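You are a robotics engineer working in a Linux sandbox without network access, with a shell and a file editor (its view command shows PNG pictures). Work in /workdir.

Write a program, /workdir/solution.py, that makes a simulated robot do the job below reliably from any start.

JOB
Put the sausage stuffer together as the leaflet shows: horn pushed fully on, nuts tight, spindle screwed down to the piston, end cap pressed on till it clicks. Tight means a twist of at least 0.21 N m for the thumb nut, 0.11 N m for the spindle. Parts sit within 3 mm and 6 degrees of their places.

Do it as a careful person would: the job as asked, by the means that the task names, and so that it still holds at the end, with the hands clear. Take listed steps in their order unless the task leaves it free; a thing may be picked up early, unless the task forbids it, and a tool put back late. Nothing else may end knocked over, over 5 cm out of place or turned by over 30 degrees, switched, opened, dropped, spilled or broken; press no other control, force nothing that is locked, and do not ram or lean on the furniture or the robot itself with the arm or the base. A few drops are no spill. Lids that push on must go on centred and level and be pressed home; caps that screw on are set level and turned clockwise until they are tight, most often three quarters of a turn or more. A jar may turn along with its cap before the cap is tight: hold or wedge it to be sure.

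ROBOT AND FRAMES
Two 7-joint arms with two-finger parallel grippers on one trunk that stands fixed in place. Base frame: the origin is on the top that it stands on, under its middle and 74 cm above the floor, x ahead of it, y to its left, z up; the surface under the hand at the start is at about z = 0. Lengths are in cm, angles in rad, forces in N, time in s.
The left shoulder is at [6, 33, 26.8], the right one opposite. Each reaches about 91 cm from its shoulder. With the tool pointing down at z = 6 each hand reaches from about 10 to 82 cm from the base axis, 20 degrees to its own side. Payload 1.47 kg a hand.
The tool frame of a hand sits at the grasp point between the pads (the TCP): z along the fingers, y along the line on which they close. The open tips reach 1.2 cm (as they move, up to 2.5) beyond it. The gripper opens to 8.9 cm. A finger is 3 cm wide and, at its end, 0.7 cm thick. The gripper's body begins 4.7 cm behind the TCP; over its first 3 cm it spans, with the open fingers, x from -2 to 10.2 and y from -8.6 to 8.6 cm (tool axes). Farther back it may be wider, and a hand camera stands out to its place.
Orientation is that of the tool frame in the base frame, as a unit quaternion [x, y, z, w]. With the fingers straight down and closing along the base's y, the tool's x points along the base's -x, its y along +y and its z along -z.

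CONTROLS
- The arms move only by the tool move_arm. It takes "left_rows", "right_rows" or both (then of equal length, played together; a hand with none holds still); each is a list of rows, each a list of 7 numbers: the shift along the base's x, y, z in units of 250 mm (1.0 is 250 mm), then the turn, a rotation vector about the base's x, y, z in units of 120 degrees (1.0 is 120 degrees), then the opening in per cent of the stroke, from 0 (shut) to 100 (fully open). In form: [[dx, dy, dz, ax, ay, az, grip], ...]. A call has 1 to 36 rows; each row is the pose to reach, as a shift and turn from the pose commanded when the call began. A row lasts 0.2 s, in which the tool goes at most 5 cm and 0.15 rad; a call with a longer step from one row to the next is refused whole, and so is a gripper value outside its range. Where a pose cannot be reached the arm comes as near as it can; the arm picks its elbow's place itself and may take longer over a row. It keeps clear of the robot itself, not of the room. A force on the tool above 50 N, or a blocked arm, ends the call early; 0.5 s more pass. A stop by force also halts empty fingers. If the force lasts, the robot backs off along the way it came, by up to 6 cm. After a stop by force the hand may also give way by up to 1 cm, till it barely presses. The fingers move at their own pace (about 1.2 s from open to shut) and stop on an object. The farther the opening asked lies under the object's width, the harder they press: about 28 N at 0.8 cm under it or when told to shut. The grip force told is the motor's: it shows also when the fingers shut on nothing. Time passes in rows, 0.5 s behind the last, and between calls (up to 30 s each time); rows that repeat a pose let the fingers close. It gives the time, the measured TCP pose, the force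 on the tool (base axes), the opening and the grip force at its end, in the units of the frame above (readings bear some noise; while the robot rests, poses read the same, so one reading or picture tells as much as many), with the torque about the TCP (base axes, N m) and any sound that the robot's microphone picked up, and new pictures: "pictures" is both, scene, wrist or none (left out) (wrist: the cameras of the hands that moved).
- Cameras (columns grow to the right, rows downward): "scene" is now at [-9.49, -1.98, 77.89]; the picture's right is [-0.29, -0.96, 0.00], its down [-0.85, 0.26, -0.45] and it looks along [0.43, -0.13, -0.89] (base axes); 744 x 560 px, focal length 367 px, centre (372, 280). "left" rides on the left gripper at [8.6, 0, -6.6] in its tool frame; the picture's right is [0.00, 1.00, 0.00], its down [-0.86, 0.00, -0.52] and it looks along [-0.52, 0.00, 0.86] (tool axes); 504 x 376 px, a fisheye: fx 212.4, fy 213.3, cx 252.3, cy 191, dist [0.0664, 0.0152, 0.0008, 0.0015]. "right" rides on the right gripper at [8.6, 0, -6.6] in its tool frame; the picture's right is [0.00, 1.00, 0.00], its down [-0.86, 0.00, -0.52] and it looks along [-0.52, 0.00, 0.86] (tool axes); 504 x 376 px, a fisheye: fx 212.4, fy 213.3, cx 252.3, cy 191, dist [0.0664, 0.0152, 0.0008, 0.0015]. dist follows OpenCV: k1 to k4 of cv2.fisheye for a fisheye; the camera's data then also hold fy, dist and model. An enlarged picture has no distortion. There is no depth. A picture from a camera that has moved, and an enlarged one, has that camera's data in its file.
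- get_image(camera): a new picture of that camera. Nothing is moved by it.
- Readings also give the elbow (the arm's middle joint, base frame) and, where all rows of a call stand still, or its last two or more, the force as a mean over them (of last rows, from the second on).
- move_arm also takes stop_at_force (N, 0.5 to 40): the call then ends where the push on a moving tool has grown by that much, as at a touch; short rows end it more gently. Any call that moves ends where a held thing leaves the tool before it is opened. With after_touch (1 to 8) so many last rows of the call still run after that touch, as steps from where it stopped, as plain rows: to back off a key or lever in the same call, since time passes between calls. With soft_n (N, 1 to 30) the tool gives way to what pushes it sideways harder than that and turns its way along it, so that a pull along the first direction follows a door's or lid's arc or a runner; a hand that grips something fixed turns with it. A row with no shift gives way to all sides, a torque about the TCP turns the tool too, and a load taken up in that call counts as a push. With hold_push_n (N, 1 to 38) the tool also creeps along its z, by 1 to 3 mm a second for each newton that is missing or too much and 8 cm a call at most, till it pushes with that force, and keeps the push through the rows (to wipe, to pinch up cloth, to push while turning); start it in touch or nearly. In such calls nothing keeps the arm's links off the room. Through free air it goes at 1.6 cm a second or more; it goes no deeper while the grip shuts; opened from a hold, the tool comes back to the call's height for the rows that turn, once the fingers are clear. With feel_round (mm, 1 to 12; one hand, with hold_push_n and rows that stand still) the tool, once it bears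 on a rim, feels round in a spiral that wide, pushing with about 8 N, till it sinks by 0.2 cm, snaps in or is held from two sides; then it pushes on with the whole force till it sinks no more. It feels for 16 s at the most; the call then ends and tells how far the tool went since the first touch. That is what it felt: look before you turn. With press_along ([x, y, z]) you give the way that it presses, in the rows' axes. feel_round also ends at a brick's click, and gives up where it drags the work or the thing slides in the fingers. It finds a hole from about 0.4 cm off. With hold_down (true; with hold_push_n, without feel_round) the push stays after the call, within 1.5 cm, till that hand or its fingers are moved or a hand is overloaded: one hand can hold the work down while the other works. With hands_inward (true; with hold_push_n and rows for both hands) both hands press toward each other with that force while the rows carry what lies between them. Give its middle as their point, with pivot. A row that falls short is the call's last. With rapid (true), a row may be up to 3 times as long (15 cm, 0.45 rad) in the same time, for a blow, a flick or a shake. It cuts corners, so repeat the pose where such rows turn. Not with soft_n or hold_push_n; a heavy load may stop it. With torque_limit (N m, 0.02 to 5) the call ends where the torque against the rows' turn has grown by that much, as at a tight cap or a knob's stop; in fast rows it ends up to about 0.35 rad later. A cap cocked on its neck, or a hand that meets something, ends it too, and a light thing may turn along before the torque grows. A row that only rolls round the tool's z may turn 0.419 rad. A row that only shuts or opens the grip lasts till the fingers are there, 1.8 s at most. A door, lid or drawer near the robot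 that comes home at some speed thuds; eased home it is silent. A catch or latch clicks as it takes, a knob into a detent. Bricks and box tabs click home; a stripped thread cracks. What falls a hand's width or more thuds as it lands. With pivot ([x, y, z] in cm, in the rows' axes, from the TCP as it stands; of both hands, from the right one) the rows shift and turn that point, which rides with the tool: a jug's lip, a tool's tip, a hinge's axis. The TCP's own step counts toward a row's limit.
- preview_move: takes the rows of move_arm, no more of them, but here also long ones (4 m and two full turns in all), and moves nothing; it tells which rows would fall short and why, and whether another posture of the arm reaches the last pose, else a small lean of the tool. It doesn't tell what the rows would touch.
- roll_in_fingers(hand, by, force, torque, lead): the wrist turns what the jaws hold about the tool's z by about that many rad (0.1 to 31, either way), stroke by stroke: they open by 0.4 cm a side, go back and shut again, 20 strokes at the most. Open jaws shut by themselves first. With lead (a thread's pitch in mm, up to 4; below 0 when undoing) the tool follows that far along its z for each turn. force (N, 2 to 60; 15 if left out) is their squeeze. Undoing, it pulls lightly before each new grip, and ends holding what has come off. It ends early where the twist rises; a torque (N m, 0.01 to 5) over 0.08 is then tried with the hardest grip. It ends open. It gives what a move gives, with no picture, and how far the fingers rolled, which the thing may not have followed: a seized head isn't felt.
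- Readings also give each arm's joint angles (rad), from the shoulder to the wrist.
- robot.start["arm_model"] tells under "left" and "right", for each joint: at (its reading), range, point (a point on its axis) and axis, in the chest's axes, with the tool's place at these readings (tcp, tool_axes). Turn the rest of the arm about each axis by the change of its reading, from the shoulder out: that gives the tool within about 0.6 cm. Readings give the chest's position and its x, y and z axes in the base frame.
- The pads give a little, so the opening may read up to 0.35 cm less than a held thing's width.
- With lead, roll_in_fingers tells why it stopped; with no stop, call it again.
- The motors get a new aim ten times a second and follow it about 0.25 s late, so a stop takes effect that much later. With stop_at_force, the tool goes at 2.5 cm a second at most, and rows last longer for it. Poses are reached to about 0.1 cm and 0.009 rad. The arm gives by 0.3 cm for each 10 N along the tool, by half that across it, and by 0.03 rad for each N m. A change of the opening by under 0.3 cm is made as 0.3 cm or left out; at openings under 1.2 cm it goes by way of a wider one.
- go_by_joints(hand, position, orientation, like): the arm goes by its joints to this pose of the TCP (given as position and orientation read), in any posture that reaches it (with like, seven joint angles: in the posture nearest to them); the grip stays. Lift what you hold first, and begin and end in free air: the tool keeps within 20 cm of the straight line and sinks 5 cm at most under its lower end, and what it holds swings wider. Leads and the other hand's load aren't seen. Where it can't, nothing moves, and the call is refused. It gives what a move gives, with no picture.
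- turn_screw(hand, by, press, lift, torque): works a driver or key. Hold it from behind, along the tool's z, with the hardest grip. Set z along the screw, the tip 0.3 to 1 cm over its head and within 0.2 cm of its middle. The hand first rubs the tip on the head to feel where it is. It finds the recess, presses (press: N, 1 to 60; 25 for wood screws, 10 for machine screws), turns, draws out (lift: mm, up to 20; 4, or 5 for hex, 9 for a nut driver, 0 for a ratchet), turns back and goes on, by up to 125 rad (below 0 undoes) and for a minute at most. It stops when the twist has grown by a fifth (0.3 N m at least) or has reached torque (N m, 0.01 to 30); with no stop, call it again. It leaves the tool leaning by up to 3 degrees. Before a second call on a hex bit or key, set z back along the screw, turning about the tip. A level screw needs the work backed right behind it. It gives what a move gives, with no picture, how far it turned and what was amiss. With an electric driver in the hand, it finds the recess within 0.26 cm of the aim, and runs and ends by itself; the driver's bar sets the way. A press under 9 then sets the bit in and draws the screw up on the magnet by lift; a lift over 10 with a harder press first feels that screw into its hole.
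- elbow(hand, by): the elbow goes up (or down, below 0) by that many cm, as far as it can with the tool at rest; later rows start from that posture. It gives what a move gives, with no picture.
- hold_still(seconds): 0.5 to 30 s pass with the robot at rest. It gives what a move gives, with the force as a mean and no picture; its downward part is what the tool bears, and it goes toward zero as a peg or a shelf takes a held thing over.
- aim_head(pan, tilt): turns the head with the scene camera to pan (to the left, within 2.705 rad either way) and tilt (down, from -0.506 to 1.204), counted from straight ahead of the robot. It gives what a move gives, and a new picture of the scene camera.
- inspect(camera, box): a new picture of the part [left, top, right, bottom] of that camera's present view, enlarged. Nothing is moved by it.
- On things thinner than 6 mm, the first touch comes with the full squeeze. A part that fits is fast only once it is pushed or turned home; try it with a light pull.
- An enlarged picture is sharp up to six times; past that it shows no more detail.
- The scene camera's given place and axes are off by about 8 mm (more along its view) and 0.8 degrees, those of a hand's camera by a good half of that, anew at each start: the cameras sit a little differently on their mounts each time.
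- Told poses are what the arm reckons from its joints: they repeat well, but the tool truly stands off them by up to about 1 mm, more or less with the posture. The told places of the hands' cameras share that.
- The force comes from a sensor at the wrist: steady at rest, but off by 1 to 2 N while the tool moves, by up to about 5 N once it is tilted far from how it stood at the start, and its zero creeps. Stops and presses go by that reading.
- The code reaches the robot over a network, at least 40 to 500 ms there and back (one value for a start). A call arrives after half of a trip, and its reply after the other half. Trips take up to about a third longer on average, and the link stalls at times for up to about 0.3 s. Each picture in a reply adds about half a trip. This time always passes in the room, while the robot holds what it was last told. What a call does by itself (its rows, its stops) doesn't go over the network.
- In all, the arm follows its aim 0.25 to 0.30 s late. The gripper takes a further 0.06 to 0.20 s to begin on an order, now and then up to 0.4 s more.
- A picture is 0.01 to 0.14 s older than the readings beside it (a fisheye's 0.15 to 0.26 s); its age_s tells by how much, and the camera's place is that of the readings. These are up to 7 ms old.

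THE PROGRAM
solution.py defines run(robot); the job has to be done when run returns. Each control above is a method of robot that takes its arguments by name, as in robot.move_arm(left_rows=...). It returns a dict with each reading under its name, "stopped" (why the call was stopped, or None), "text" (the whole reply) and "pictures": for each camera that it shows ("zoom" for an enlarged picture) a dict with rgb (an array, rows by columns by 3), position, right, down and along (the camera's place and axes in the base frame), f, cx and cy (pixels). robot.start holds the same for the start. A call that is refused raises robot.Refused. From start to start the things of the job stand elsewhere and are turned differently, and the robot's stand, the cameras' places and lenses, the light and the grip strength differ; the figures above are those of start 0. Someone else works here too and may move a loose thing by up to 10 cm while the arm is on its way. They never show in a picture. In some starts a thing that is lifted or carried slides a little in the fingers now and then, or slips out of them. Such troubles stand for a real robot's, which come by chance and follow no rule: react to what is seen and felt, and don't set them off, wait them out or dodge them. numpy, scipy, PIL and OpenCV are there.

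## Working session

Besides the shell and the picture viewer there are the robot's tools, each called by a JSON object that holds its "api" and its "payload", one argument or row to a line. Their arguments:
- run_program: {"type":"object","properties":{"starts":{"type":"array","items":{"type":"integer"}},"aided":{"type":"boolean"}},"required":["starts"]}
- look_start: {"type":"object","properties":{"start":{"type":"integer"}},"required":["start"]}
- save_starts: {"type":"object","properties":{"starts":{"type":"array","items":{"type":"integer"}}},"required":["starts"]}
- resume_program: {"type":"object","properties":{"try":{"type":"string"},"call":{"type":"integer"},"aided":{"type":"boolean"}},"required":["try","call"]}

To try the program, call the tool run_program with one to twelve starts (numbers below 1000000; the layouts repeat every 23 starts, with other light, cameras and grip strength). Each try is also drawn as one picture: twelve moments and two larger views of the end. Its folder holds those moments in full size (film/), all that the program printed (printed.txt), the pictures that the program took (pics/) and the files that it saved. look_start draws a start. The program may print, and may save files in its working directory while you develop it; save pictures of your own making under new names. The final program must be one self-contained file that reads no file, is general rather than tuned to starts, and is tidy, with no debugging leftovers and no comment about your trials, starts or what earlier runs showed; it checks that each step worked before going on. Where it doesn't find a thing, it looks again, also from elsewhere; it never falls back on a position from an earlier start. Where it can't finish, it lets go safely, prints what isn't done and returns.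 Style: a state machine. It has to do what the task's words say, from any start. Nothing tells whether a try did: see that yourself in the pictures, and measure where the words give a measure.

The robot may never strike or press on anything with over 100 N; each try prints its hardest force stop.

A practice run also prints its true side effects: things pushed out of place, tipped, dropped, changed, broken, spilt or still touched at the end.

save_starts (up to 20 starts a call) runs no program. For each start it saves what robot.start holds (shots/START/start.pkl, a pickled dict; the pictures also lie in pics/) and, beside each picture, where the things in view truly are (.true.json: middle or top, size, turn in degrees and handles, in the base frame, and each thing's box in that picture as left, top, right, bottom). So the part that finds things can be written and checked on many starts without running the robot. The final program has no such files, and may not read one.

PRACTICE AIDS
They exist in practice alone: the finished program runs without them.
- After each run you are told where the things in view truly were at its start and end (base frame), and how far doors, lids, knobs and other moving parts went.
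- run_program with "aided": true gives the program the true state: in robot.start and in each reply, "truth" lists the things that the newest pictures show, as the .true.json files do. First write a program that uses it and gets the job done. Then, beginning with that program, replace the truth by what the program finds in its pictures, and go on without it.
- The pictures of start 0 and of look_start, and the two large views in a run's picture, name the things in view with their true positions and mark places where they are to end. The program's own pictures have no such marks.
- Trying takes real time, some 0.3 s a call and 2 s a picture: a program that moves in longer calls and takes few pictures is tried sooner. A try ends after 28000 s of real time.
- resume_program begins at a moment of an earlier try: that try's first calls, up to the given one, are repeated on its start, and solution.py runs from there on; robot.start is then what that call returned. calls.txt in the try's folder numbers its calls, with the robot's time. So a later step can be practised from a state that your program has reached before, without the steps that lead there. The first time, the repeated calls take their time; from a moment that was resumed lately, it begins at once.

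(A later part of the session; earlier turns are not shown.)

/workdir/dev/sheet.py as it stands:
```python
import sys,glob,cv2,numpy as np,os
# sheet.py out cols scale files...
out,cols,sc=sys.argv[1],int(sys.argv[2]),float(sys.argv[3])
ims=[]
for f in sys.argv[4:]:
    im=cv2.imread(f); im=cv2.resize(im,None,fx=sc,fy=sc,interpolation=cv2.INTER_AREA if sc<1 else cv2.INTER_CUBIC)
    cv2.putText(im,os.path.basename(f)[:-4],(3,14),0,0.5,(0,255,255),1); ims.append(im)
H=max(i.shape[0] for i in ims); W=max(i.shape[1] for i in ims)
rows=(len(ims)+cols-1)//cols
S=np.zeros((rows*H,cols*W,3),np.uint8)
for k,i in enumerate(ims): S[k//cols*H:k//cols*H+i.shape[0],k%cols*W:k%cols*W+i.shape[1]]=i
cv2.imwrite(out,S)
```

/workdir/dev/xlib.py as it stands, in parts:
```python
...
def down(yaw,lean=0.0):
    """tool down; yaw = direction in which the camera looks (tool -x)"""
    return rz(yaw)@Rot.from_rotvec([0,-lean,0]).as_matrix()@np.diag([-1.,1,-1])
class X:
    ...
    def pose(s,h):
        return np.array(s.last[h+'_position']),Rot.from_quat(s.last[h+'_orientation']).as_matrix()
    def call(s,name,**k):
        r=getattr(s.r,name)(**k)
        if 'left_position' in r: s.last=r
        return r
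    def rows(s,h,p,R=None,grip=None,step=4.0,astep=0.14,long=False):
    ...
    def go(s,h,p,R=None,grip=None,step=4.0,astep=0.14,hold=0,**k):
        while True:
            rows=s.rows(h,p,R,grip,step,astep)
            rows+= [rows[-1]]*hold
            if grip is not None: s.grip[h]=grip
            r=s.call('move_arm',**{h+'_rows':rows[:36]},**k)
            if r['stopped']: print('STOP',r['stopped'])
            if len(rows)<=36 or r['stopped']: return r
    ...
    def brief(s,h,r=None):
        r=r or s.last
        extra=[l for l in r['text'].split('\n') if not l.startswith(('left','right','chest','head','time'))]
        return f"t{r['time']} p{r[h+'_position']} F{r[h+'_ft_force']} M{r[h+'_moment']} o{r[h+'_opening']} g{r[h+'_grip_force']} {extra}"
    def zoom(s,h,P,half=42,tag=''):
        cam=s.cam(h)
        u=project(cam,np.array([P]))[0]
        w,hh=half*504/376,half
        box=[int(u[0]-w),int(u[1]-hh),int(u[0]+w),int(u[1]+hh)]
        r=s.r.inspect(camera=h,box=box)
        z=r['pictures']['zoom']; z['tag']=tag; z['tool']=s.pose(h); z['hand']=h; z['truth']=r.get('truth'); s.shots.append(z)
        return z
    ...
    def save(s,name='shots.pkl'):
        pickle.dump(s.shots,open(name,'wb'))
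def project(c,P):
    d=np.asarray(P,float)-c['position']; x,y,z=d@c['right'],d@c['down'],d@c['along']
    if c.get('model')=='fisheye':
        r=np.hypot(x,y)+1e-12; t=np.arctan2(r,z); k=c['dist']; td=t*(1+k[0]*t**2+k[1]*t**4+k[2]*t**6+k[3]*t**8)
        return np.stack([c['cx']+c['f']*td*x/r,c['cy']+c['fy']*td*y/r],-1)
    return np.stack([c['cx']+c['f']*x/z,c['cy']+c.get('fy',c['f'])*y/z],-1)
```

{"api": "run_program", "payload": {
  "starts": [0]
}}

```text
start 0: the program ran to its end; ended at 30 s after 32 calls; force stops 0; side effects: none; picture: runs/006_start0/film.png
truly, at the start (base frame, cm): stuffer base middle [31.3, -6.5, 7.9], turned -90.0 degrees; drip dish middle [13.7, -7.2, 1.1], turned 109.0 degrees; stuffer barrel middle [36.6, -21.2, 5.0], turned 72.0 degrees; stuffing horn middle [31.2, 13.9, 2.7], turned -96.0 degrees; piston middle [11.6, -46.2, 2.1], turned -88.0 degrees; crossbar middle [30.4, -43.6, 0.6], turned 25.0 degrees; spacer ring middle [41.1, 11.5, 0.4], turned -155.0 degrees; crank middle [24.1, 21.5, 2.2], turned 1.0 degrees; thumb nut middle [25.6, -28.1, 0.7], turned -2.0 degrees; thumb nut middle [46.5, -11.8, 0.7], turned 144.0 degrees; spindle middle [30.5, 7.4, 6.6], turned -96.0 degrees; end cap middle [39.7, 21.6, 0.9], turned 91.0 degrees; leaflet middle [60.6, -7.9, 13.3], turned -90.0 degrees; parts rest middle [30.8, 10.9, 1.6], turned -96.0 degrees
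truly, at the end (base frame, cm): stuffer base middle [31.3, -6.5, 7.9], turned -90.0 degrees; drip dish middle [13.7, -7.2, 1.1], turned 109.0 degrees; stuffer barrel middle [36.6, -21.2, 5.0], turned 72.0 degrees; stuffing horn middle [31.2, 13.9, 2.7], turned -96.0 degrees; piston middle [11.6, -46.2, 2.1], turned -88.0 degrees; crossbar middle [30.4, -43.6, 0.6], turned 25.0 degrees; spacer ring middle [41.1, 11.5, 0.4], turned -155.0 degrees; crank middle [24.1, 21.5, 2.2], turned 1.0 degrees; thumb nut middle [25.6, -28.1, 0.7], turned -2.0 degrees; thumb nut middle [46.5, -11.8, 0.7], turned 144.0 degrees; spindle middle [30.5, 7.4, 6.6], turned -96.0 degrees; end cap middle [39.7, 21.6, 0.9], turned 91.0 degrees; leaflet middle [60.6, -7.9, 13.3], turned -90.0 degrees; parts rest middle [30.8, 10.9, 1.6], turned -96.0 degrees
30], 1), ([11.6, -46.2, 30], 2), ([11.6, -46.2, 5], 2)] {'stopped': None, 'text': "right hand would fall short: row 2, 3 (row 2: the arm would meet the robot's body; short by 12.7 cm and 0.698 rad; another posture of the arm reaches the last pose)", 'right hand would fall short': "row 2, 3 (row 2: the arm would meet the robot's body; short by 12.7 cm and 0.698 rad; another posture of the arm reaches the last pose)"}
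[([30, -45, 30], -1), ([8, -48.5, 30], -2), ([8, -48.5, 5], -2)] {'stopped': None, 'text': 'right hand would fall short: row 3 (row 3: joint 2, 4 at its end (1 is at the shoulder); short by 2.4 cm and 0.0 rad; another posture of the arm reaches the last pose)', 'right hand would fall short': 'row 3 (row 3: joint 2, 4 at its end (1 is at the shoulder); short by 2.4 cm and 0.0 rad; another posture of the arm reaches the last pose)'}
[([30, -20, 30], 1.5), ([8, -21, 30], 3), ([8, -21, 10], 3)] {'stopped': None, 'text': 'right hand would fall short: row 2, 3 (row 2: joint 1, 7 at its end (1 is at the shoulder); short by 4.4 cm and 0.314 rad; no clear posture reaches the last pose from here; it does with the tool turned by [-0.524, 0.07, 0.0] rad about the base axes)', 'right hand would fall short': 'row 2, 3 (row 2: joint 1, 7 at its end (1 is at the shoulder); short by 4.4 cm and 0.314 rad; no clear posture reaches the last pose from here; it does with the tool turned by [-0.524, 0.07, 0.0] rad about the base axes)'}
[([30, -20, 30], -1.5), ([8, -21, 30], -3), ([8, -21, 10], -3)] {'stopped': None, 'text': "right hand would fall short: row 3 (row 3: the arm would meet the robot's body; short by 16.2 cm and 0.0 rad; no clear posture reaches the last pose from here; it does with the tool turned by [-0.524, -0.07, 0.0] rad about the base axes)", 'right hand would fall short': "row 3 (row 3: the arm would meet the robot's body; short by 16.2 cm and 0.0 rad; no clear posture reaches the last pose from here; it does with the tool turned by [-0.524, -0.07, 0.0] rad about the base axes)"}
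t11.6 p[36.12, 22.67, 30.1] F[0.5, 0.4, -0.4] M[-0.08, 0.05, -0.05] o8.88 g0.0 []
t12.4 p[40.09, -5.98, 27.98] F[0.1, 0.0, 0.2] M[0.0, 0.02, 0.0] o8.88 g0.1 []
t15.3 p[40.09, -5.98, 27.98] F[0.2, 0.0, 0.2] M[0.0, 0.03, 0.0] o5.28 g0.0 []
t18.1 p[40.09, -5.97, 27.97] F[0.1, 0.1, 0.1] M[0.0, 0.03, 0.0] o2.68 g0.1 []
t20.8 p[40.09, -5.98, 27.97] F[0.1, 0.0, 0.1] M[0.0, 0.02, 0.0] o0.0 g22.1 []
t28.4 p[39.95, -6.03, 27.99] F[0.3, -0.2, -0.1] M[0.03, 0.05, 0.01] o2.68 g0.1 []
```

```bash
cd /workdir; head -3 runs/006_start0/printed.txt | cut -c1-600; python3 dev/sheet.py pics/s.png 3 1 runs/006_start0/pics/*zoom.png runs/006_start0/pics/0[1-9]*right.png; ls runs/006_start0
```

```text
[([30, -45, 30], 0), ([11.6, -46.2, 30], 0), ([11.6, -46.2, 5], 0)] {'stopped': None, 'text': "right hand would fall short: row 3 (row 3: the arm would meet the robot's body; short by 18.0 cm and 0.0 rad; no clear posture reaches the last pose from here; it does with the tool turned by [0.0, 0.262, 0.0] rad about the base axes)", 'right hand would fall short': "row 3 (row 3: the arm would meet the robot's body; short by 18.0 cm and 0.0 rad; no clear posture reaches the last pose from here; it does with the tool turned by [0.0, 0.262, 0.0] rad about the base axes)"}
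[([30, -45, 30], 1), ([11.6, -46.2, 30], 2), ([11.6, -46.2, 5], 2)] {'stopped': None, 'text': "right hand would fall short: row 2, 3 (row 2: the arm would meet the robot's body; short by 12.7 cm and 0.698 rad; another posture of the arm reaches the last pose)", 'right hand would fall short': "row 2, 3 (row 2: the arm would meet the robot's body; short by 12.7 cm and 0.698 rad; another posture of the arm reaches the last pose)"}
[([30, -45, 30], -1), ([8, -48.5, 30], -2), ([8, -48.5, 5], -2)] {'stopped': None, 'text': 'right hand would fall short: row 3 (row 3: joint 2, 4 at its end (1 is at the shoulder); short by 2.4 cm and 0.0 rad; another posture of the arm reaches the last pose)', 'right hand would fall short': 'row 3 (row 3: joint 2, 4 at its end (1 is at the shoulder); short by 2.4 cm and 0.0 rad; another posture of the arm reaches the last pose)'}
calls.txt
film
film.png
pics
printed.txt
shots.pkl
solution.py
```

View /workdir/pics/s.png

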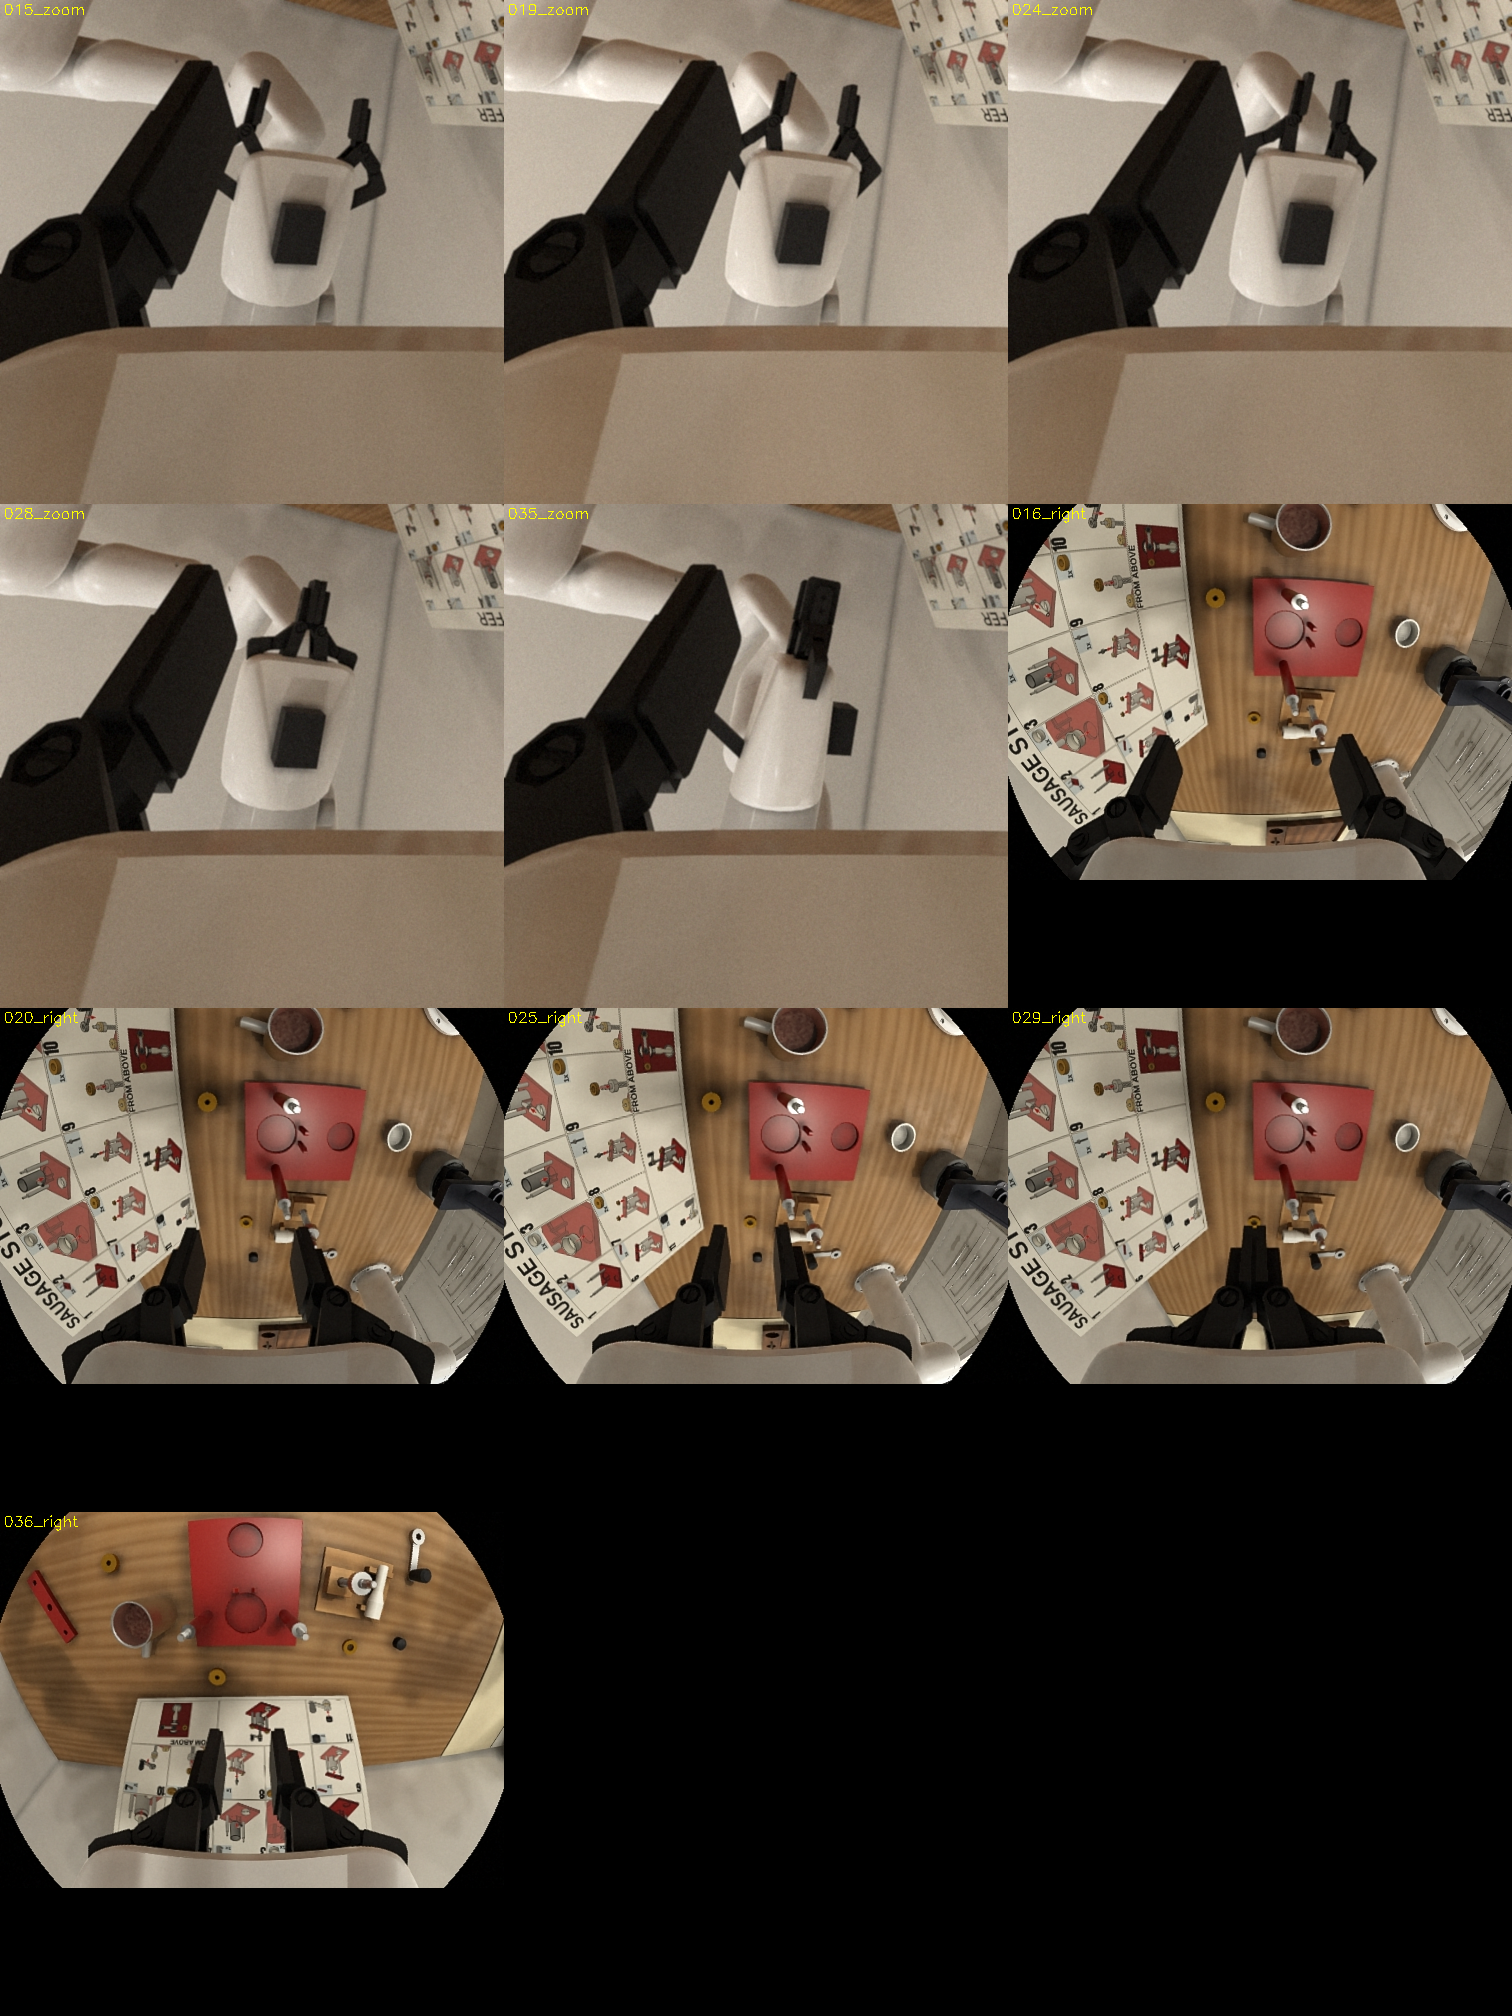

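```bash
cd /workdir; cat > dev/truth.py <<'E'
import json,numpy as np
def layout(s):
    T={}
    for c in ['scene','right','left']:
        for t in json.load(open(f'/workdir/shots/{s%23}/pics/000_{c}.true.json'))['things']:
            T[(t['name'],tuple(t['centre']))]=t
    return list(T.values())
E
python3 - <<'E'
import sys; sys.path.insert(0,'/workdir/dev')
from truth import *
names=set()
for s in range(23):
    out=[]
    for t in layout(s):
        names.add(t['name'])
        x,y,_=t['centre']
        dl,dr=np.hypot(x-6,y-33),np.hypot(x-6,y+33); dm=np.hypot(x,y)
        if t['name'] in('leaflet','parts rest'): continue
        if min(dl,dr)<20 or dm<17: out.append(f"{t['name']}({x},{y}) L{dl:.0f} R{dr:.0f} M{dm:.0f}")
    print(s,'; '.join(out))
print(names)
E
```

```text
0 drip dish(13.7,-7.2) L41 R27 M15; piston(11.6,-46.2) L79 R14 M48
1 piston(18.4,-38.1) L72 R13 M42; spacer ring(8.0,-4.4) L37 R29 M9; thumb nut(13.1,-23.2) L57 R12 M27
2 piston(10.7,-22.6) L56 R11 M25; end cap(13.5,27.8) L9 R61 M31
3 piston(8.0,-48.5) L82 R16 M49
4 thumb nut(20.6,-27.3) L62 R16 M34; end cap(15.7,29.2) L10 R63 M33
5 stuffing horn(24.9,37.7) L19 R73 M45; piston(3.9,-16.5) L50 R17 M17; thumb nut(14.0,-25.7) L59 R11 M29; thumb nut(9.8,-1.5) L35 R32 M10; end cap(13.6,48.7) L17 R82 M51
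6 crossbar(21.4,-28.8) L64 R16 M36; crank(16.1,22.1) L15 R56 M27
7 stuffing horn(25.8,32.7) L20 R69 M42; thumb nut(16.1,-1.3) L36 R33 M16
8 stuffing horn(22.2,31.1) L16 R66 M38; spindle(22.6,24.6) L19 R60 M33
9 stuffer barrel(11.3,-8.5) L42 R25 M14; crossbar(23.1,-27.4) L63 R18 M36
10 drip dish(14.4,-8.9) L43 R26 M17
11 stuffer barrel(19.3,-31.7) L66 R13 M37; end cap(14.1,-2.9) L37 R31 M14
12 drip dish(9.8,2.3) L31 R36 M10; piston(19.0,-38.3) L72 R14 M43
13 drip dish(13.6,-51.3) L85 R20 M53; stuffer barrel(8.1,-20.3) L53 R13 M22; crank(19.8,20.0) L19 R55 M28
14 stuffer barrel(7.2,-21.4) L54 R12 M23; crank(11.6,4.6) L29 R38 M12; thumb nut(11.9,-7.7) L41 R26 M14
15 drip dish(6.6,-22.2) L55 R11 M23; stuffer barrel(12.0,-10.9) L44 R23 M16; thumb nut(14.6,-20.9) L55 R15 M25
16 drip dish(9.6,-18.6) L52 R15 M21; end cap(15.5,21.5) L15 R55 M27
17 stuffer barrel(9.5,-15.9) L49 R17 M19; piston(15.5,-40.9) L75 R12 M44; crank(7.1,9.1) L24 R42 M12; end cap(19.3,20.8) L18 R55 M28
18 stuffing horn(10.2,6.5) L27 R40 M12; spindle(14.3,1.4) L33 R35 M14; end cap(9.1,24.0) L10 R57 M26
19 piston(11.3,-18.5) L52 R15 M22; crank(17.4,35.8) L12 R70 M40
20 drip dish(12.1,-44.9) L78 R13 M47; stuffing horn(20.7,23.2) L18 R58 M31; thumb nut(7.6,-21.7) L55 R11 M23
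21 stuffer barrel(15.3,-5.1) L39 R29 M16; thumb nut(17.7,-23.0) L57 R15 M29
22 drip dish(9.9,-13.6) L47 R20 M17; stuffer barrel(14.3,-2.6) L37 R32 M15; spacer ring(17.7,34.2) L12 R68 M39; thumb nut(13.0,-26.6) L60 R9 M30; thumb nut(21.3,-23.8) L59 R18 M32; end cap(12.1,16.8) L17 R50 M21
{'crank', 'drip dish', 'crossbar', 'parts rest', 'leaflet', 'stuffing horn', 'thumb nut', 'spindle', 'spacer ring', 'end cap', 'stuffer barrel', 'stuffer base', 'piston'}
```

```bash
cd /workdir; python3 - <<'E'
import sys; sys.path.insert(0,'/workdir/dev')
import cv2,numpy as np,pickle
from xlib import project
ims=[]
S=2.0
X,Y=np.meshgrid(np.arange(100,-40,-1/S),np.arange(90,-90,-1/S),indexing='ij')
for s in range(23):
    st=pickle.load(open(f'shots/{s}/start.pkl','rb'))
    c=st['pictures']['scene']
    u=project(c,np.stack([X,Y,X*0],-1)).astype(np.float32)
    im=cv2.remap(c['rgb'][:,:,::-1].copy(),u[...,0],u[...,1],cv2.INTER_LINEAR)
    for v in range(-80,90,20): cv2.line(im,(int((90-v)*S),0),(int((90-v)*S),400),(255,255,0) if v else (0,0,255),1)
    for v in range(-20,100,20): cv2.line(im,(0,int((100-v)*S)),(400,int((100-v)*S)),(255,255,0) if v else (0,0,255),1)
    cv2.putText(im,str(s),(3,14),0,0.5,(0,255,255),1); ims.append(im)
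ims+= [ims[0]*0]*2
cv2.imwrite('pics/s.png',np.vstack([np.hstack(ims[i*5:i*5+5]) for i in range(5)]))
E
```

```text
(no output)
```

View /workdir/pics/s.png

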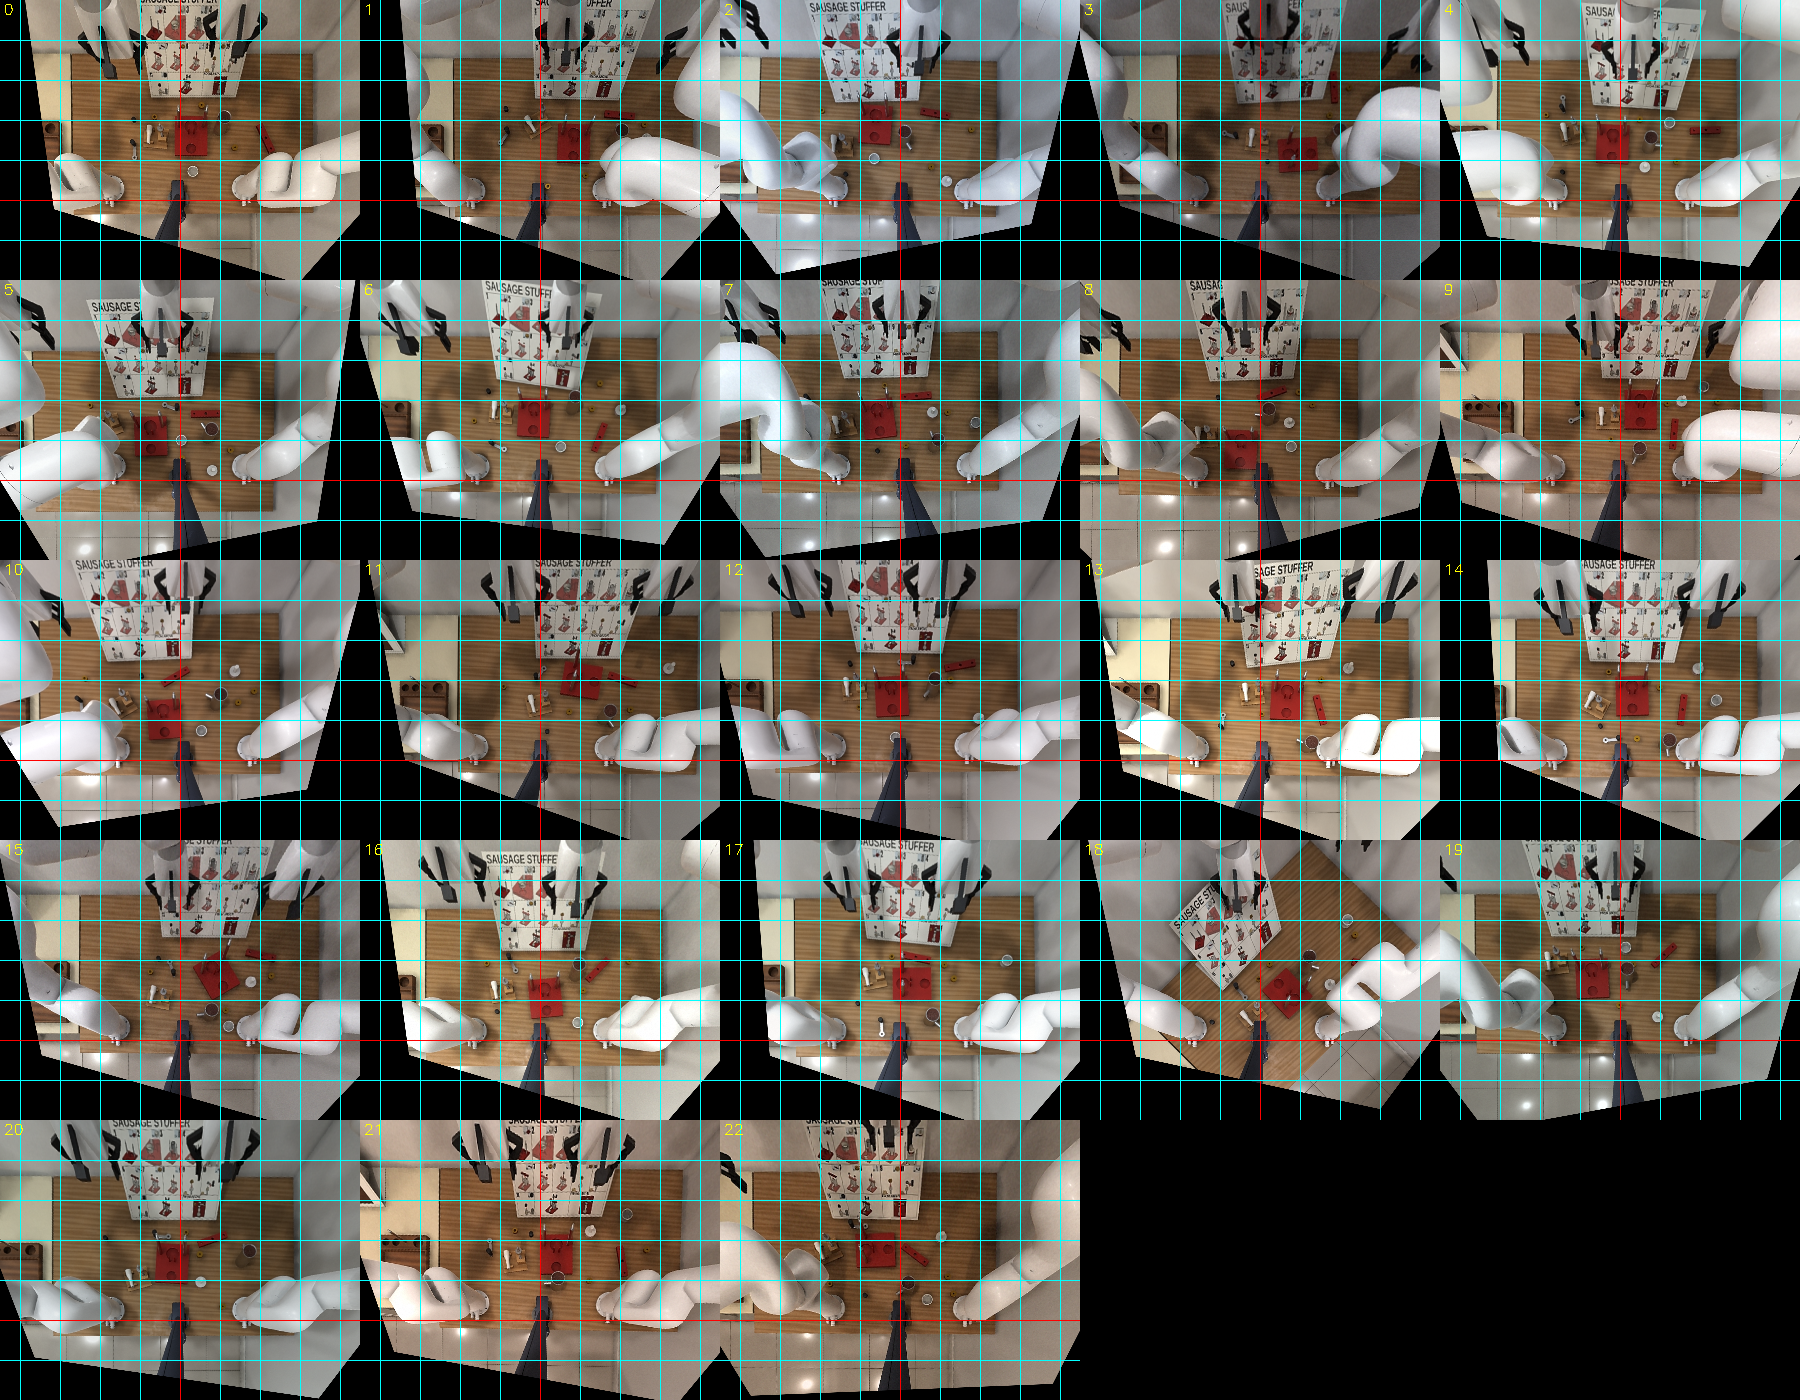

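```bash
cd /workdir; python3 - <<'E'
import pickle
for s in range(23):
    st=pickle.load(open(f'shots/{s}/start.pkl','rb'))
    print(s,st['right_elbow'],st['right_joint angles'],'|',st['left_elbow'],st['left_joint angles'][-1], 'f',st['pictures']['scene']['f'],st['pictures']['left']['f'],st['pictures']['right']['f'])
E
cat >> dev/xlib.py <<'E'
FOOT={'left':np.array([6,33.]),'right':np.array([6,-33.])}
def wrap(a): return (a+np.pi)%(2*np.pi)-np.pi
def yaw_of(R): return np.arctan2(-R[0,1],R[1,1])
def cyl(h,p):
    d=np.asarray(p[:2])-FOOT[h]; return np.array([np.hypot(*d),np.arctan2(d[1],d[0]),p[2]])
def state(x,h):
    p,R=x.pose(h); c=cyl(h,p); q7=x.last[h+'_joint angles'][6]*(1 if h=='left' else -1)
    phi=q7+wrap(yaw_of(R)-c[1]-np.pi-q7)
    tilt=Rot.from_matrix(down(yaw_of(R)).T@R).as_rotvec()
    return np.r_[c,phi,tilt]
def pose_of(h,s):
    return np.r_[FOOT[h]+s[0]*np.array([np.cos(s[1]),np.sin(s[1])]),s[2]], down(s[3]+s[1]+np.pi)@Rot.from_rotvec(s[4:]).as_matrix()
def travel(x,h,p,yaw,lean=0.0,phi=None,maxrows=18,log=None,hold=1,grip=None):
    s0=state(x,h); c=cyl(h,p)
    if grip is not None: x.grip[h]=grip
    s1=np.r_[c,wrap(yaw-c[1]-np.pi) if phi is None else phi,0,lean,0]
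    d=s1-s0
    n=int(np.ceil(max(1,np.sqrt(d[0]**2+d[2]**2+(d[1]*max(s0[0],s1[0]))**2)/4.3,np.sqrt((d[1]+d[3])**2+d[4:]@d[4:])/0.135)))
    i=0
    while i<n:
        p0,R0=x.pose(h); rows=[]
        for k in range(i+1,min(n,i+maxrows)+1):
            pp,RR=pose_of(h,s0+d*k/n)
            rows.append([*((pp-p0)/25),*(Rot.from_matrix(RR@R0.T).as_rotvec()/np.radians(120)),x.grip[h]])
        i+=len(rows)
        if i==n: rows+=[rows[-1]]*hold
        r=x.call('move_arm',**{h+'_rows':rows})
        if log is not None: log.append((h,r[h+'_position'],r[h+'_orientation'],r[h+'_joint angles'],r[h+'_elbow']))
        if r['stopped'] or 'short' in r['text']: print('!!',x.brief(h)); break
    return r
def view(x,h,P,yaw,dist,half,tag,lean=0.0,log=None,zmin=0,phi=None):
    R=down(yaw,lean); a=R@np.array([-.52,0,.86]); cpos=np.array(P)-a*dist
    p=cpos-R@np.array([8.6,0,-6.6])
    if x.pose(h)[0][2]<zmin: x.go(h,np.r_[x.pose(h)[0][:2],zmin])
    if p[2]<zmin: travel(x,h,np.r_[p[:2],zmin],yaw,lean,log=log,phi=phi)
    travel(x,h,p,yaw,lean,log=log,hold=3,phi=phi)
    return x.zoom(h,P,half,tag)
E
cat > dev/e3.py <<'E'
def run(robot):
    x=X(robot); log=[]
    def show(h,t=''): print(t,h,np.round(state(x,h)[:4],2),x.last[h+'_joint angles'],x.last[h+'_elbow'])
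    h='right'
    show(h)
    travel(x,'left',[30,45,33],0.5,log=log)
    for p,phi in (([40,-20,33],2.0),([40,-20,33],0),([40,-20,33],-2.0),([40,-20,33],-3.0),([40,-20,33],-3.6),([40,-20,33],0),([32,-5,33],0),([30,-33,33],0)):
        travel(x,h,p,0,phi=phi,log=log,maxrows=4); show(h)
    x.call('elbow',hand=h,by=20); show(h,'up')
    x.call('elbow',hand=h,by=-2); show(h,'dn')
    x.call('hold_still',seconds=2); show(h,'still')
    for p,phi in (([40,-20,33],0),([40,-20,33],2.0),([40,-20,33],2.8),([40,-20,33],3.3),([40,-20,33],1.5),([32,15,33],1.5),([15,15,33],1.5),([15,-5,33],1.5),([15,-5,10],1.5),([15,-5,30],0)):
        travel(x,h,p,0,phi=phi,log=log,maxrows=4); show(h)
    pickle.dump(log,open('log.pkl','wb'))
    B=[33,-6.5,4]
    for yaw,lean,d in ((0,0,31),(-1.0,0,31),(-2.0,0,31),(1.6,0,31),(2.4,0,31),(3.1,-0.3,33),(1.2,-0.4,32),(1.2,0.3,36)):
        view(x,h,B,yaw,d,72,'base',lean)
        x.zoom(h,[35,-6.5,2],32,'recess')
    x.save()
E
cat dev/xlib.py dev/e3.py > solution.py
```

```text
0 [8.9, -41.9, 54.98] [1.443, -0.408, -0.867, 2.089, -0.316, 1.337, -2.449] | [3.2, 42.7, 54.78] -2.41 f 367.0 212.4 212.4
1 [-0.89, -20.6, 53.0] [-0.908, -0.653, 0.443, 2.26, 0.267, 1.487, 2.573] | [16.31, 22.39, 52.59] -2.32 f 379.0 212.4 212.4
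2 [7.21, -31.7, 56.48] [0.661, -0.119, 0.068, 1.948, 0.009, 1.312, -2.416] | [3.11, 28.29, 56.1] 2.702 f 357.7 212.4 212.4
3 [4.79, -23.19, 54.89] [-1.115, -0.459, 0.667, 2.255, 0.29, 1.269, 2.553] | [14.6, 25.7, 54.3] -2.402 f 312.7 212.4 212.4
4 [7.2, -31.69, 56.49] [0.67, -0.119, 0.058, 1.998, 0.007, 1.262, -2.417] | [1.03, 19.9, 53.1] 2.744 f 350.9 212.4 212.4
5 [11.19, -27.3, 55.51] [0.747, 0.086, 0.119, 1.787, -0.01, 1.269, -2.274] | [-3.7, 20.01, 51.7] 2.588 f 357.7 212.4 212.4
6 [10.59, -29.98, 56.09] [0.503, 0.009, 0.08, 1.979, -0.002, 1.155, -2.557] | [3.6, 57.19, 44.0] -2.395 f 368.8 212.4 212.4
7 [14.3, -27.1, 54.78] [0.522, 0.173, 0.194, 1.731, -0.035, 1.241, -2.417] | [7.31, 25.81, 55.72] 2.601 f 323.1 212.4 212.4
8 [11.11, -27.39, 55.59] [0.784, 0.08, 0.077, 1.66, -0.005, 1.403, -2.279] | [3.7, 28.69, 56.2] 2.621 f 279.9 212.4 212.4
9 [0.39, -19.6, 52.8] [-0.941, -0.634, 0.702, 2.349, 0.405, 1.323, 2.695] | [6.1, 32.9, 56.6] -2.445 f 278.1 212.4 212.4
10 [13.71, -27.7, 55.1] [0.478, 0.143, 0.222, 1.723, -0.033, 1.279, -2.436] | [-2.79, 20.2, 52.21] 2.63 f 375.0 212.4 212.4
11 [6.5, -47.3, 52.88] [1.269, -0.56, -1.105, 2.108, -0.51, 1.34, -2.78] | [5.69, 32.41, 56.61] -2.461 f 324.3 212.4 212.4
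12 [4.19, -36.61, 56.29] [0.853, -0.305, -0.197, 2.049, -0.059, 1.393, -2.466] | [6.3, 46.91, 53.1] -2.557 f 314.5 212.4 212.4
13 [3.4, -51.99, 49.5] [1.26, -0.833, -0.677, 2.162, -0.485, 1.672, -2.433] | [10.49, 30.0, 56.11] -2.555 f 332.2 212.4 212.4
14 [5.42, -49.38, 51.59] [1.312, -0.702, -0.761, 2.201, -0.463, 1.501, -2.423] | [4.72, 39.4, 55.8] -2.414 f 375.0 212.4 212.4
15 [2.79, -53.0, 48.6] [1.237, -0.874, -0.714, 2.292, -0.529, 1.581, -2.417] | [12.9, 28.68, 55.41] -2.485 f 328.2 212.4 212.4
16 [4.6, -36.6, 56.29] [0.887, -0.297, -0.223, 2.093, -0.066, 1.34, -2.454] | [1.71, 38.11, 55.79] -2.723 f 355.9 212.4 212.4
17 [3.1, -42.3, 54.89] [1.054, -0.489, -0.405, 2.169, -0.187, 1.426, -2.421] | [7.6, 33.31, 56.48] -2.63 f 364.2 212.4 212.4
18 [25.5, -44.72, 46.0] [-0.754, 0.791, 1.178, 1.374, -0.724, 1.442, -2.742] | [11.4, 29.61, 55.91] -2.545 f 377.4 212.4 212.4
19 [14.5, -26.59, 54.6] [0.565, 0.19, 0.161, 1.716, -0.03, 1.237, -2.407] | [2.89, 28.3, 55.99] 2.557 f 314.7 212.4 212.4
20 [3.79, -37.1, 56.2] [0.846, -0.326, -0.199, 2.011, -0.065, 1.452, -2.477] | [0.99, 38.51, 55.6] -2.731 f 309.8 212.4 212.4
21 [3.9, -41.02, 55.39] [1.066, -0.438, -0.401, 2.128, -0.168, 1.422, -2.417] | [4.11, 40.69, 55.52] -2.416 f 308.0 212.4 212.4
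22 [14.69, -26.3, 54.49] [0.574, 0.201, 0.166, 1.487, -0.033, 1.456, -2.4] | [1.8, 24.9, 55.11] 2.463 f 289.8 212.4 212.4
```

{"api": "run_program", "payload": {
  "starts": [0],
  "aided": true
}}

```text
start 0: the program crashed; ended at 109 s after 76 calls; force stops 0; side effects: none; picture: runs/007_start0/film.png
truly, at the start (base frame, cm): stuffer base middle [31.3, -6.5, 7.9], turned -90.0 degrees; drip dish middle [13.7, -7.2, 1.1], turned 109.0 degrees; stuffer barrel middle [36.6, -21.2, 5.0], turned 72.0 degrees; stuffing horn middle [31.2, 13.9, 2.7], turned -96.0 degrees; piston middle [11.6, -46.2, 2.1], turned -88.0 degrees; crossbar middle [30.4, -43.6, 0.6], turned 25.0 degrees; spacer ring middle [41.1, 11.5, 0.4], turned -155.0 degrees; crank middle [24.1, 21.5, 2.2], turned 1.0 degrees; thumb nut middle [25.6, -28.1, 0.7], turned -2.0 degrees; thumb nut middle [46.5, -11.8, 0.7], turned 144.0 degrees; spindle middle [30.5, 7.4, 6.6], turned -96.0 degrees; end cap middle [39.7, 21.6, 0.9], turned 91.0 degrees; leaflet middle [60.6, -7.9, 13.3], turned -90.0 degrees; parts rest middle [30.8, 10.9, 1.6], turned -96.0 degrees
truly, at the end (base frame, cm): stuffer base middle [31.3, -6.5, 7.9], turned -90.0 degrees; drip dish middle [13.7, -7.2, 1.1], turned 109.0 degrees; stuffer barrel middle [36.6, -21.2, 5.0], turned 72.0 degrees; stuffing horn middle [31.2, 13.9, 2.7], turned -96.0 degrees; crossbar middle [30.4, -43.6, 0.6], turned 25.0 degrees; spacer ring middle [41.1, 11.5, 0.4], turned -155.0 degrees; crank middle [24.1, 21.5, 2.2], turned 1.0 degrees; thumb nut middle [25.6, -28.1, 0.7], turned -2.0 degrees; thumb nut middle [46.5, -11.8, 0.7], turned 144.0 degrees; spindle middle [30.5, 7.4, 6.6], turned -96.0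 degrees; end cap middle [39.7, 21.6, 0.9], turned 91.0 degrees; parts rest middle [30.8, 10.9, 1.6], turned -96.0 degrees; leaflet middle [60.6, -7.9, 13.3], turned -90.0 degrees; supper caddy middle [23.2, 68.9, 5.6], turned -90.0 degrees
0.141, -0.433, 0.407, 2.131, 0.166, 1.412, -0.166] [-1.5, -29.8, 55.38]
 right [3.820e+01 8.200e-01 3.294e+01 1.000e-02] [0.084, -0.419, 0.597, 2.08, 0.236, 1.414, -0.227] [-2.2, -30.69, 55.31]
 right [23.99  0.   32.98 -0.  ] [-0.251, -0.841, 0.154, 2.412, 0.115, 1.564, -0.148] [-11.6, -27.72, 50.2]
up right [23.99  0.   32.98 -0.  ] [-0.251, -0.84, 0.154, 2.412, 0.115, 1.564, -0.148] [-11.6, -27.72, 50.2]
dn right [24.01  0.   32.98 -0.  ] [-0.635, -0.916, 0.372, 2.4, 0.293, 1.623, -0.387] [-9.2, -19.4, 48.49]
still right [24.    0.   32.97 -0.  ] [-0.634, -0.916, 0.37, 2.4, 0.293, 1.623, -0.386] [-9.2, -19.5, 48.5]
 right [ 3.641e+01  3.700e-01  3.299e+01 -1.000e-02] [-0.574, -0.557, 0.712, 2.114, 0.353, 1.475, -0.337] [-2.29, -23.51, 53.82]
 right [36.4   0.37 33.01  2.  ] [-0.127, -0.429, 0.393, 2.131, 0.162, 1.412, -2.161] [-1.48, -30.01, 55.51]
 right [36.39  0.37 32.94  2.8 ] [0.012, -0.41, 0.286, 2.133, 0.112, 1.403, -2.906] [-1.1, -31.6, 55.7]
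 right [36.45  0.36 33.03  3.3 ] [1.084, -0.475, -0.564, 2.119, -0.248, 1.44, -3.056] [4.1, -42.7, 54.89]
 right [36.35  0.37 32.97  1.5 ] [0.71, -0.41, -0.278, 2.133, -0.11, 1.405, -1.396] [1.6, -38.7, 55.71]
 right [54.57  1.08 32.98  1.5 ] [1.023, 0.236, 0.065, 1.457, -0.019, 1.445, -1.484] [11.88, -22.59, 54.1]
 right [48.78  1.38 32.88  1.5 ] [1.152, 0.028, 0.237, 1.719, -0.009, 1.393, -1.494] [7.31, -27.11, 55.91]
 right [29.42  1.26 33.01  1.5 ] [1.187, -0.635, 0.054, 2.309, 0.03, 1.464, -1.536] [0.8, -45.1, 53.5]
 right [29.38  1.26 10.02  1.5 ] [1.178, -0.389, 0.091, 2.827, 0.049, 0.702, -1.531] [3.2, -38.6, 55.9]
 right [2.945e+01 1.260e+00 3.000e+01 1.000e-02] [0.864, -0.672, 0.29, 2.391, 0.183, 1.405, -0.201] [-4.41, -42.9, 52.89]
Traceback (most recent call last):
  File "solution.py", line 117, in run
    view(x,h,B,yaw,d,72,'base',lean)
    ~~~~^^^^^^^^^^^^^^^^^^^^^^^^^^^^
  File "solution.py", line 100, in view
    return x.zoom(h,P,half,tag)
           ~~~~~~^^^^^^^^^^^^^^
  File "solution.py", line 49, in zoom
    r=s.r.inspect(camera=h,box=box)
Refused: -6 is not a number from 0 to 376
```

```bash
cd /workdir; grep -n '!!' runs/007_start0/printed.txt | cut -c1-400; ls runs/007_start0 runs/007_start0/pics | tr '\n' ' '; cat > dev/kin_test.py <<'E'
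import numpy as np,pickle,sys
from scipy.spatial.transform import Rotation as Rot
st=pickle.load(open('shots/0/start.pkl','rb')); log=pickle.load(open('runs/007_start0/log.pkl','rb'))
def fk(h,q):
    m=st['arm_model'][h]; R=np.eye(3); t=np.array([0,0,26.8]); pts=[];ax=[]
    for i in range(7):
        a=np.array(m['axis'][i]); a/=np.linalg.norm(a); p=np.array(m['point'][i])
        pts.append(R@p+t); ax.append(R@a)
        Ri=Rot.from_rotvec(a*(q[i]-m['at'][i])).as_matrix()
        t=t+R@(p-Ri@p); R=R@Ri
    p=R@np.array(m['tcp'])+t; Rt=R@np.array(m['tool_axes']).T
    J=np.array([np.r_[np.cross(a,p-o),a] for a,o in zip(ax,pts)]).T
    return p,Rt,J,pts
L=[l for l in log if l[0]=='right']
q=np.array(L[0][3])
for k,l in enumerate(L[1:],1):
    p,R=np.array(l[1]),Rot.from_quat(l[2]).as_matrix()
    q=np.array(L[k-1][3])
    p0,R0,_,_=fk('right',q); w=Rot.from_matrix(R@R0.T).as_rotvec()
    for j in range(1,11):
      for _ in range(2):
        pc,Rc,J,pts=fk('right',q)
        e=np.r_[p0+(p-p0)*j/10-pc,Rot.from_matrix(Rot.from_rotvec(w*j/10).as_matrix()@R0@Rc.T).as_rotvec()]
        q=q+np.linalg.pinv(J)@e
    if k%2==0: print(k,np.round(np.array(l[3])-q,3)[[0,2]],l[3][2],l[3][6], np.round(fk('right',np.array(l[3]))[0]-p,2),np.round(pts[3]-l[4],1))
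E
python3 dev/kin_test.py
```

```text
runs/007_start0: calls.txt film film.png log.pkl pics printed.txt solution.py  runs/007_start0/pics: 000_left.json 000_left.png 000_right.json 000_right.png 000_scene.json 000_scene.png 071_zoom.json 071_zoom.png 072_zoom.json 072_zoom.png 075_zoom.json 075_zoom.png 076_zoom.json 076_zoom.png 078_zoom.json 078_zoom.png 079_zoom.json 079_zoom.png 083_zoom.json 083_zoom.png 084_zoom.json 084_zoom.png 086_zoom.json 086_zoom.png 087_zoom.json 087_zoom.png 090_zoom.json 090_zoom.png 091_zoom.json 091_zoom.png 2 [ 0.007 -0.004] -0.55 -1.229 [-0.03  0.03  0.02] [-0.   0.1  0. ]
4 [ 0.013 -0.011] -0.393 -0.244 [-0.   -0.02 -0.02] [-0.1  0.2  0. ]
6 [ 0.021 -0.017] -0.269 0.635 [ 0.01 -0.02 -0.01] [-0.   0.2  0.1]
8 [-0.015  0.012] -0.096 1.639 [-0.01 -0.04 -0.03] [ 0.  -0.2  0. ]
10 [-0.014  0.011] 0.01 2.499 [ 0.02 -0.04  0.03] [ 0.1 -0.1  0. ]
12 [-0.892  0.64 ] 0.789 3.056 [-0.02 -0.02 -0.01] [  1.8 -12.5   3.2]
14 [-0.053  0.024] 0.843 2.576 [ 0.02  0.02 -0.  ] [-0.1 -1.2  0.6]
16 [-0.014  0.01 ] 0.709 1.658 [ 0.01  0.01 -0.01] [-0.1 -0.2  0.1]
18 [ 0.009 -0.006] 0.531 0.703 [0.   0.   0.03] [-0.1  0.1 -0.1]
20 [-0.022  0.018] 0.407 -0.166 [-0.04  0.04 -0.03] [ 0.1 -0.3  0.1]
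22 [ 0.003 -0.001] 0.597 -0.227 [-0.04  0.05  0.02] [ 0. -0.  0.]
24 [-0.008  0.006] 0.194 -0.173 [-0.02  0.03  0.01] [-0.  -0.1 -0. ]
26 [-0.433  0.293] 0.628 -0.374 [ 0.03 -0.06  0.  ] [ 0.2 -7.1  1.9]
28 [-0.002  0.002] 0.635 -0.812 [-0.   -0.01 -0.03] [-0. -0. -0.]
30 [ 0.017 -0.014] 0.464 -1.784 [-0.01 -0.04 -0.02] [-0.1  0.3 -0.1]
32 [-0.014  0.01 ] 0.33 -2.662 [ 0.04 -0.04 -0.02] [ 0.  -0.1  0. ]
34 [ 0.987 -0.779] -0.564 -3.056 [-0.03  0.02  0.02] [-4.7 10.2  0.9]
36 [-0.008  0.007] -0.394 -2.108 [0.   0.02 0.02] [ 0.1 -0.1 -0. ]
38 [-0.004  0.002] -0.278 -1.396 [0.01 0.   0.  ] [ 0. -0. -0.]
40 [-0.019  0.02 ] -0.017 -1.503 [-0.01 -0.03 -0.04] [-0. -0.  0.]
42 [-0.021  0.021] 0.204 -1.492 [ 0.07 -0.   -0.06] [ 0.  -0.1 -0. ]
44 [ 0.095 -0.071] 0.063 -1.534 [-0.03  0.03  0.04] [-1.2  0.4 -0.1]
46 [-0.007  0.005] 0.075 -1.539 [-0.   -0.01  0.02] [ 0.1 -0.1 -0.1]
48 [-0.001  0.003] 0.168 -1.086 [-0.05  0.01  0.01] [ 0.1  0.  -0. ]
50 [-0.003  0.003] 0.29 -0.201 [0.01 0.02 0.04] [ 0. -0. -0.]
```

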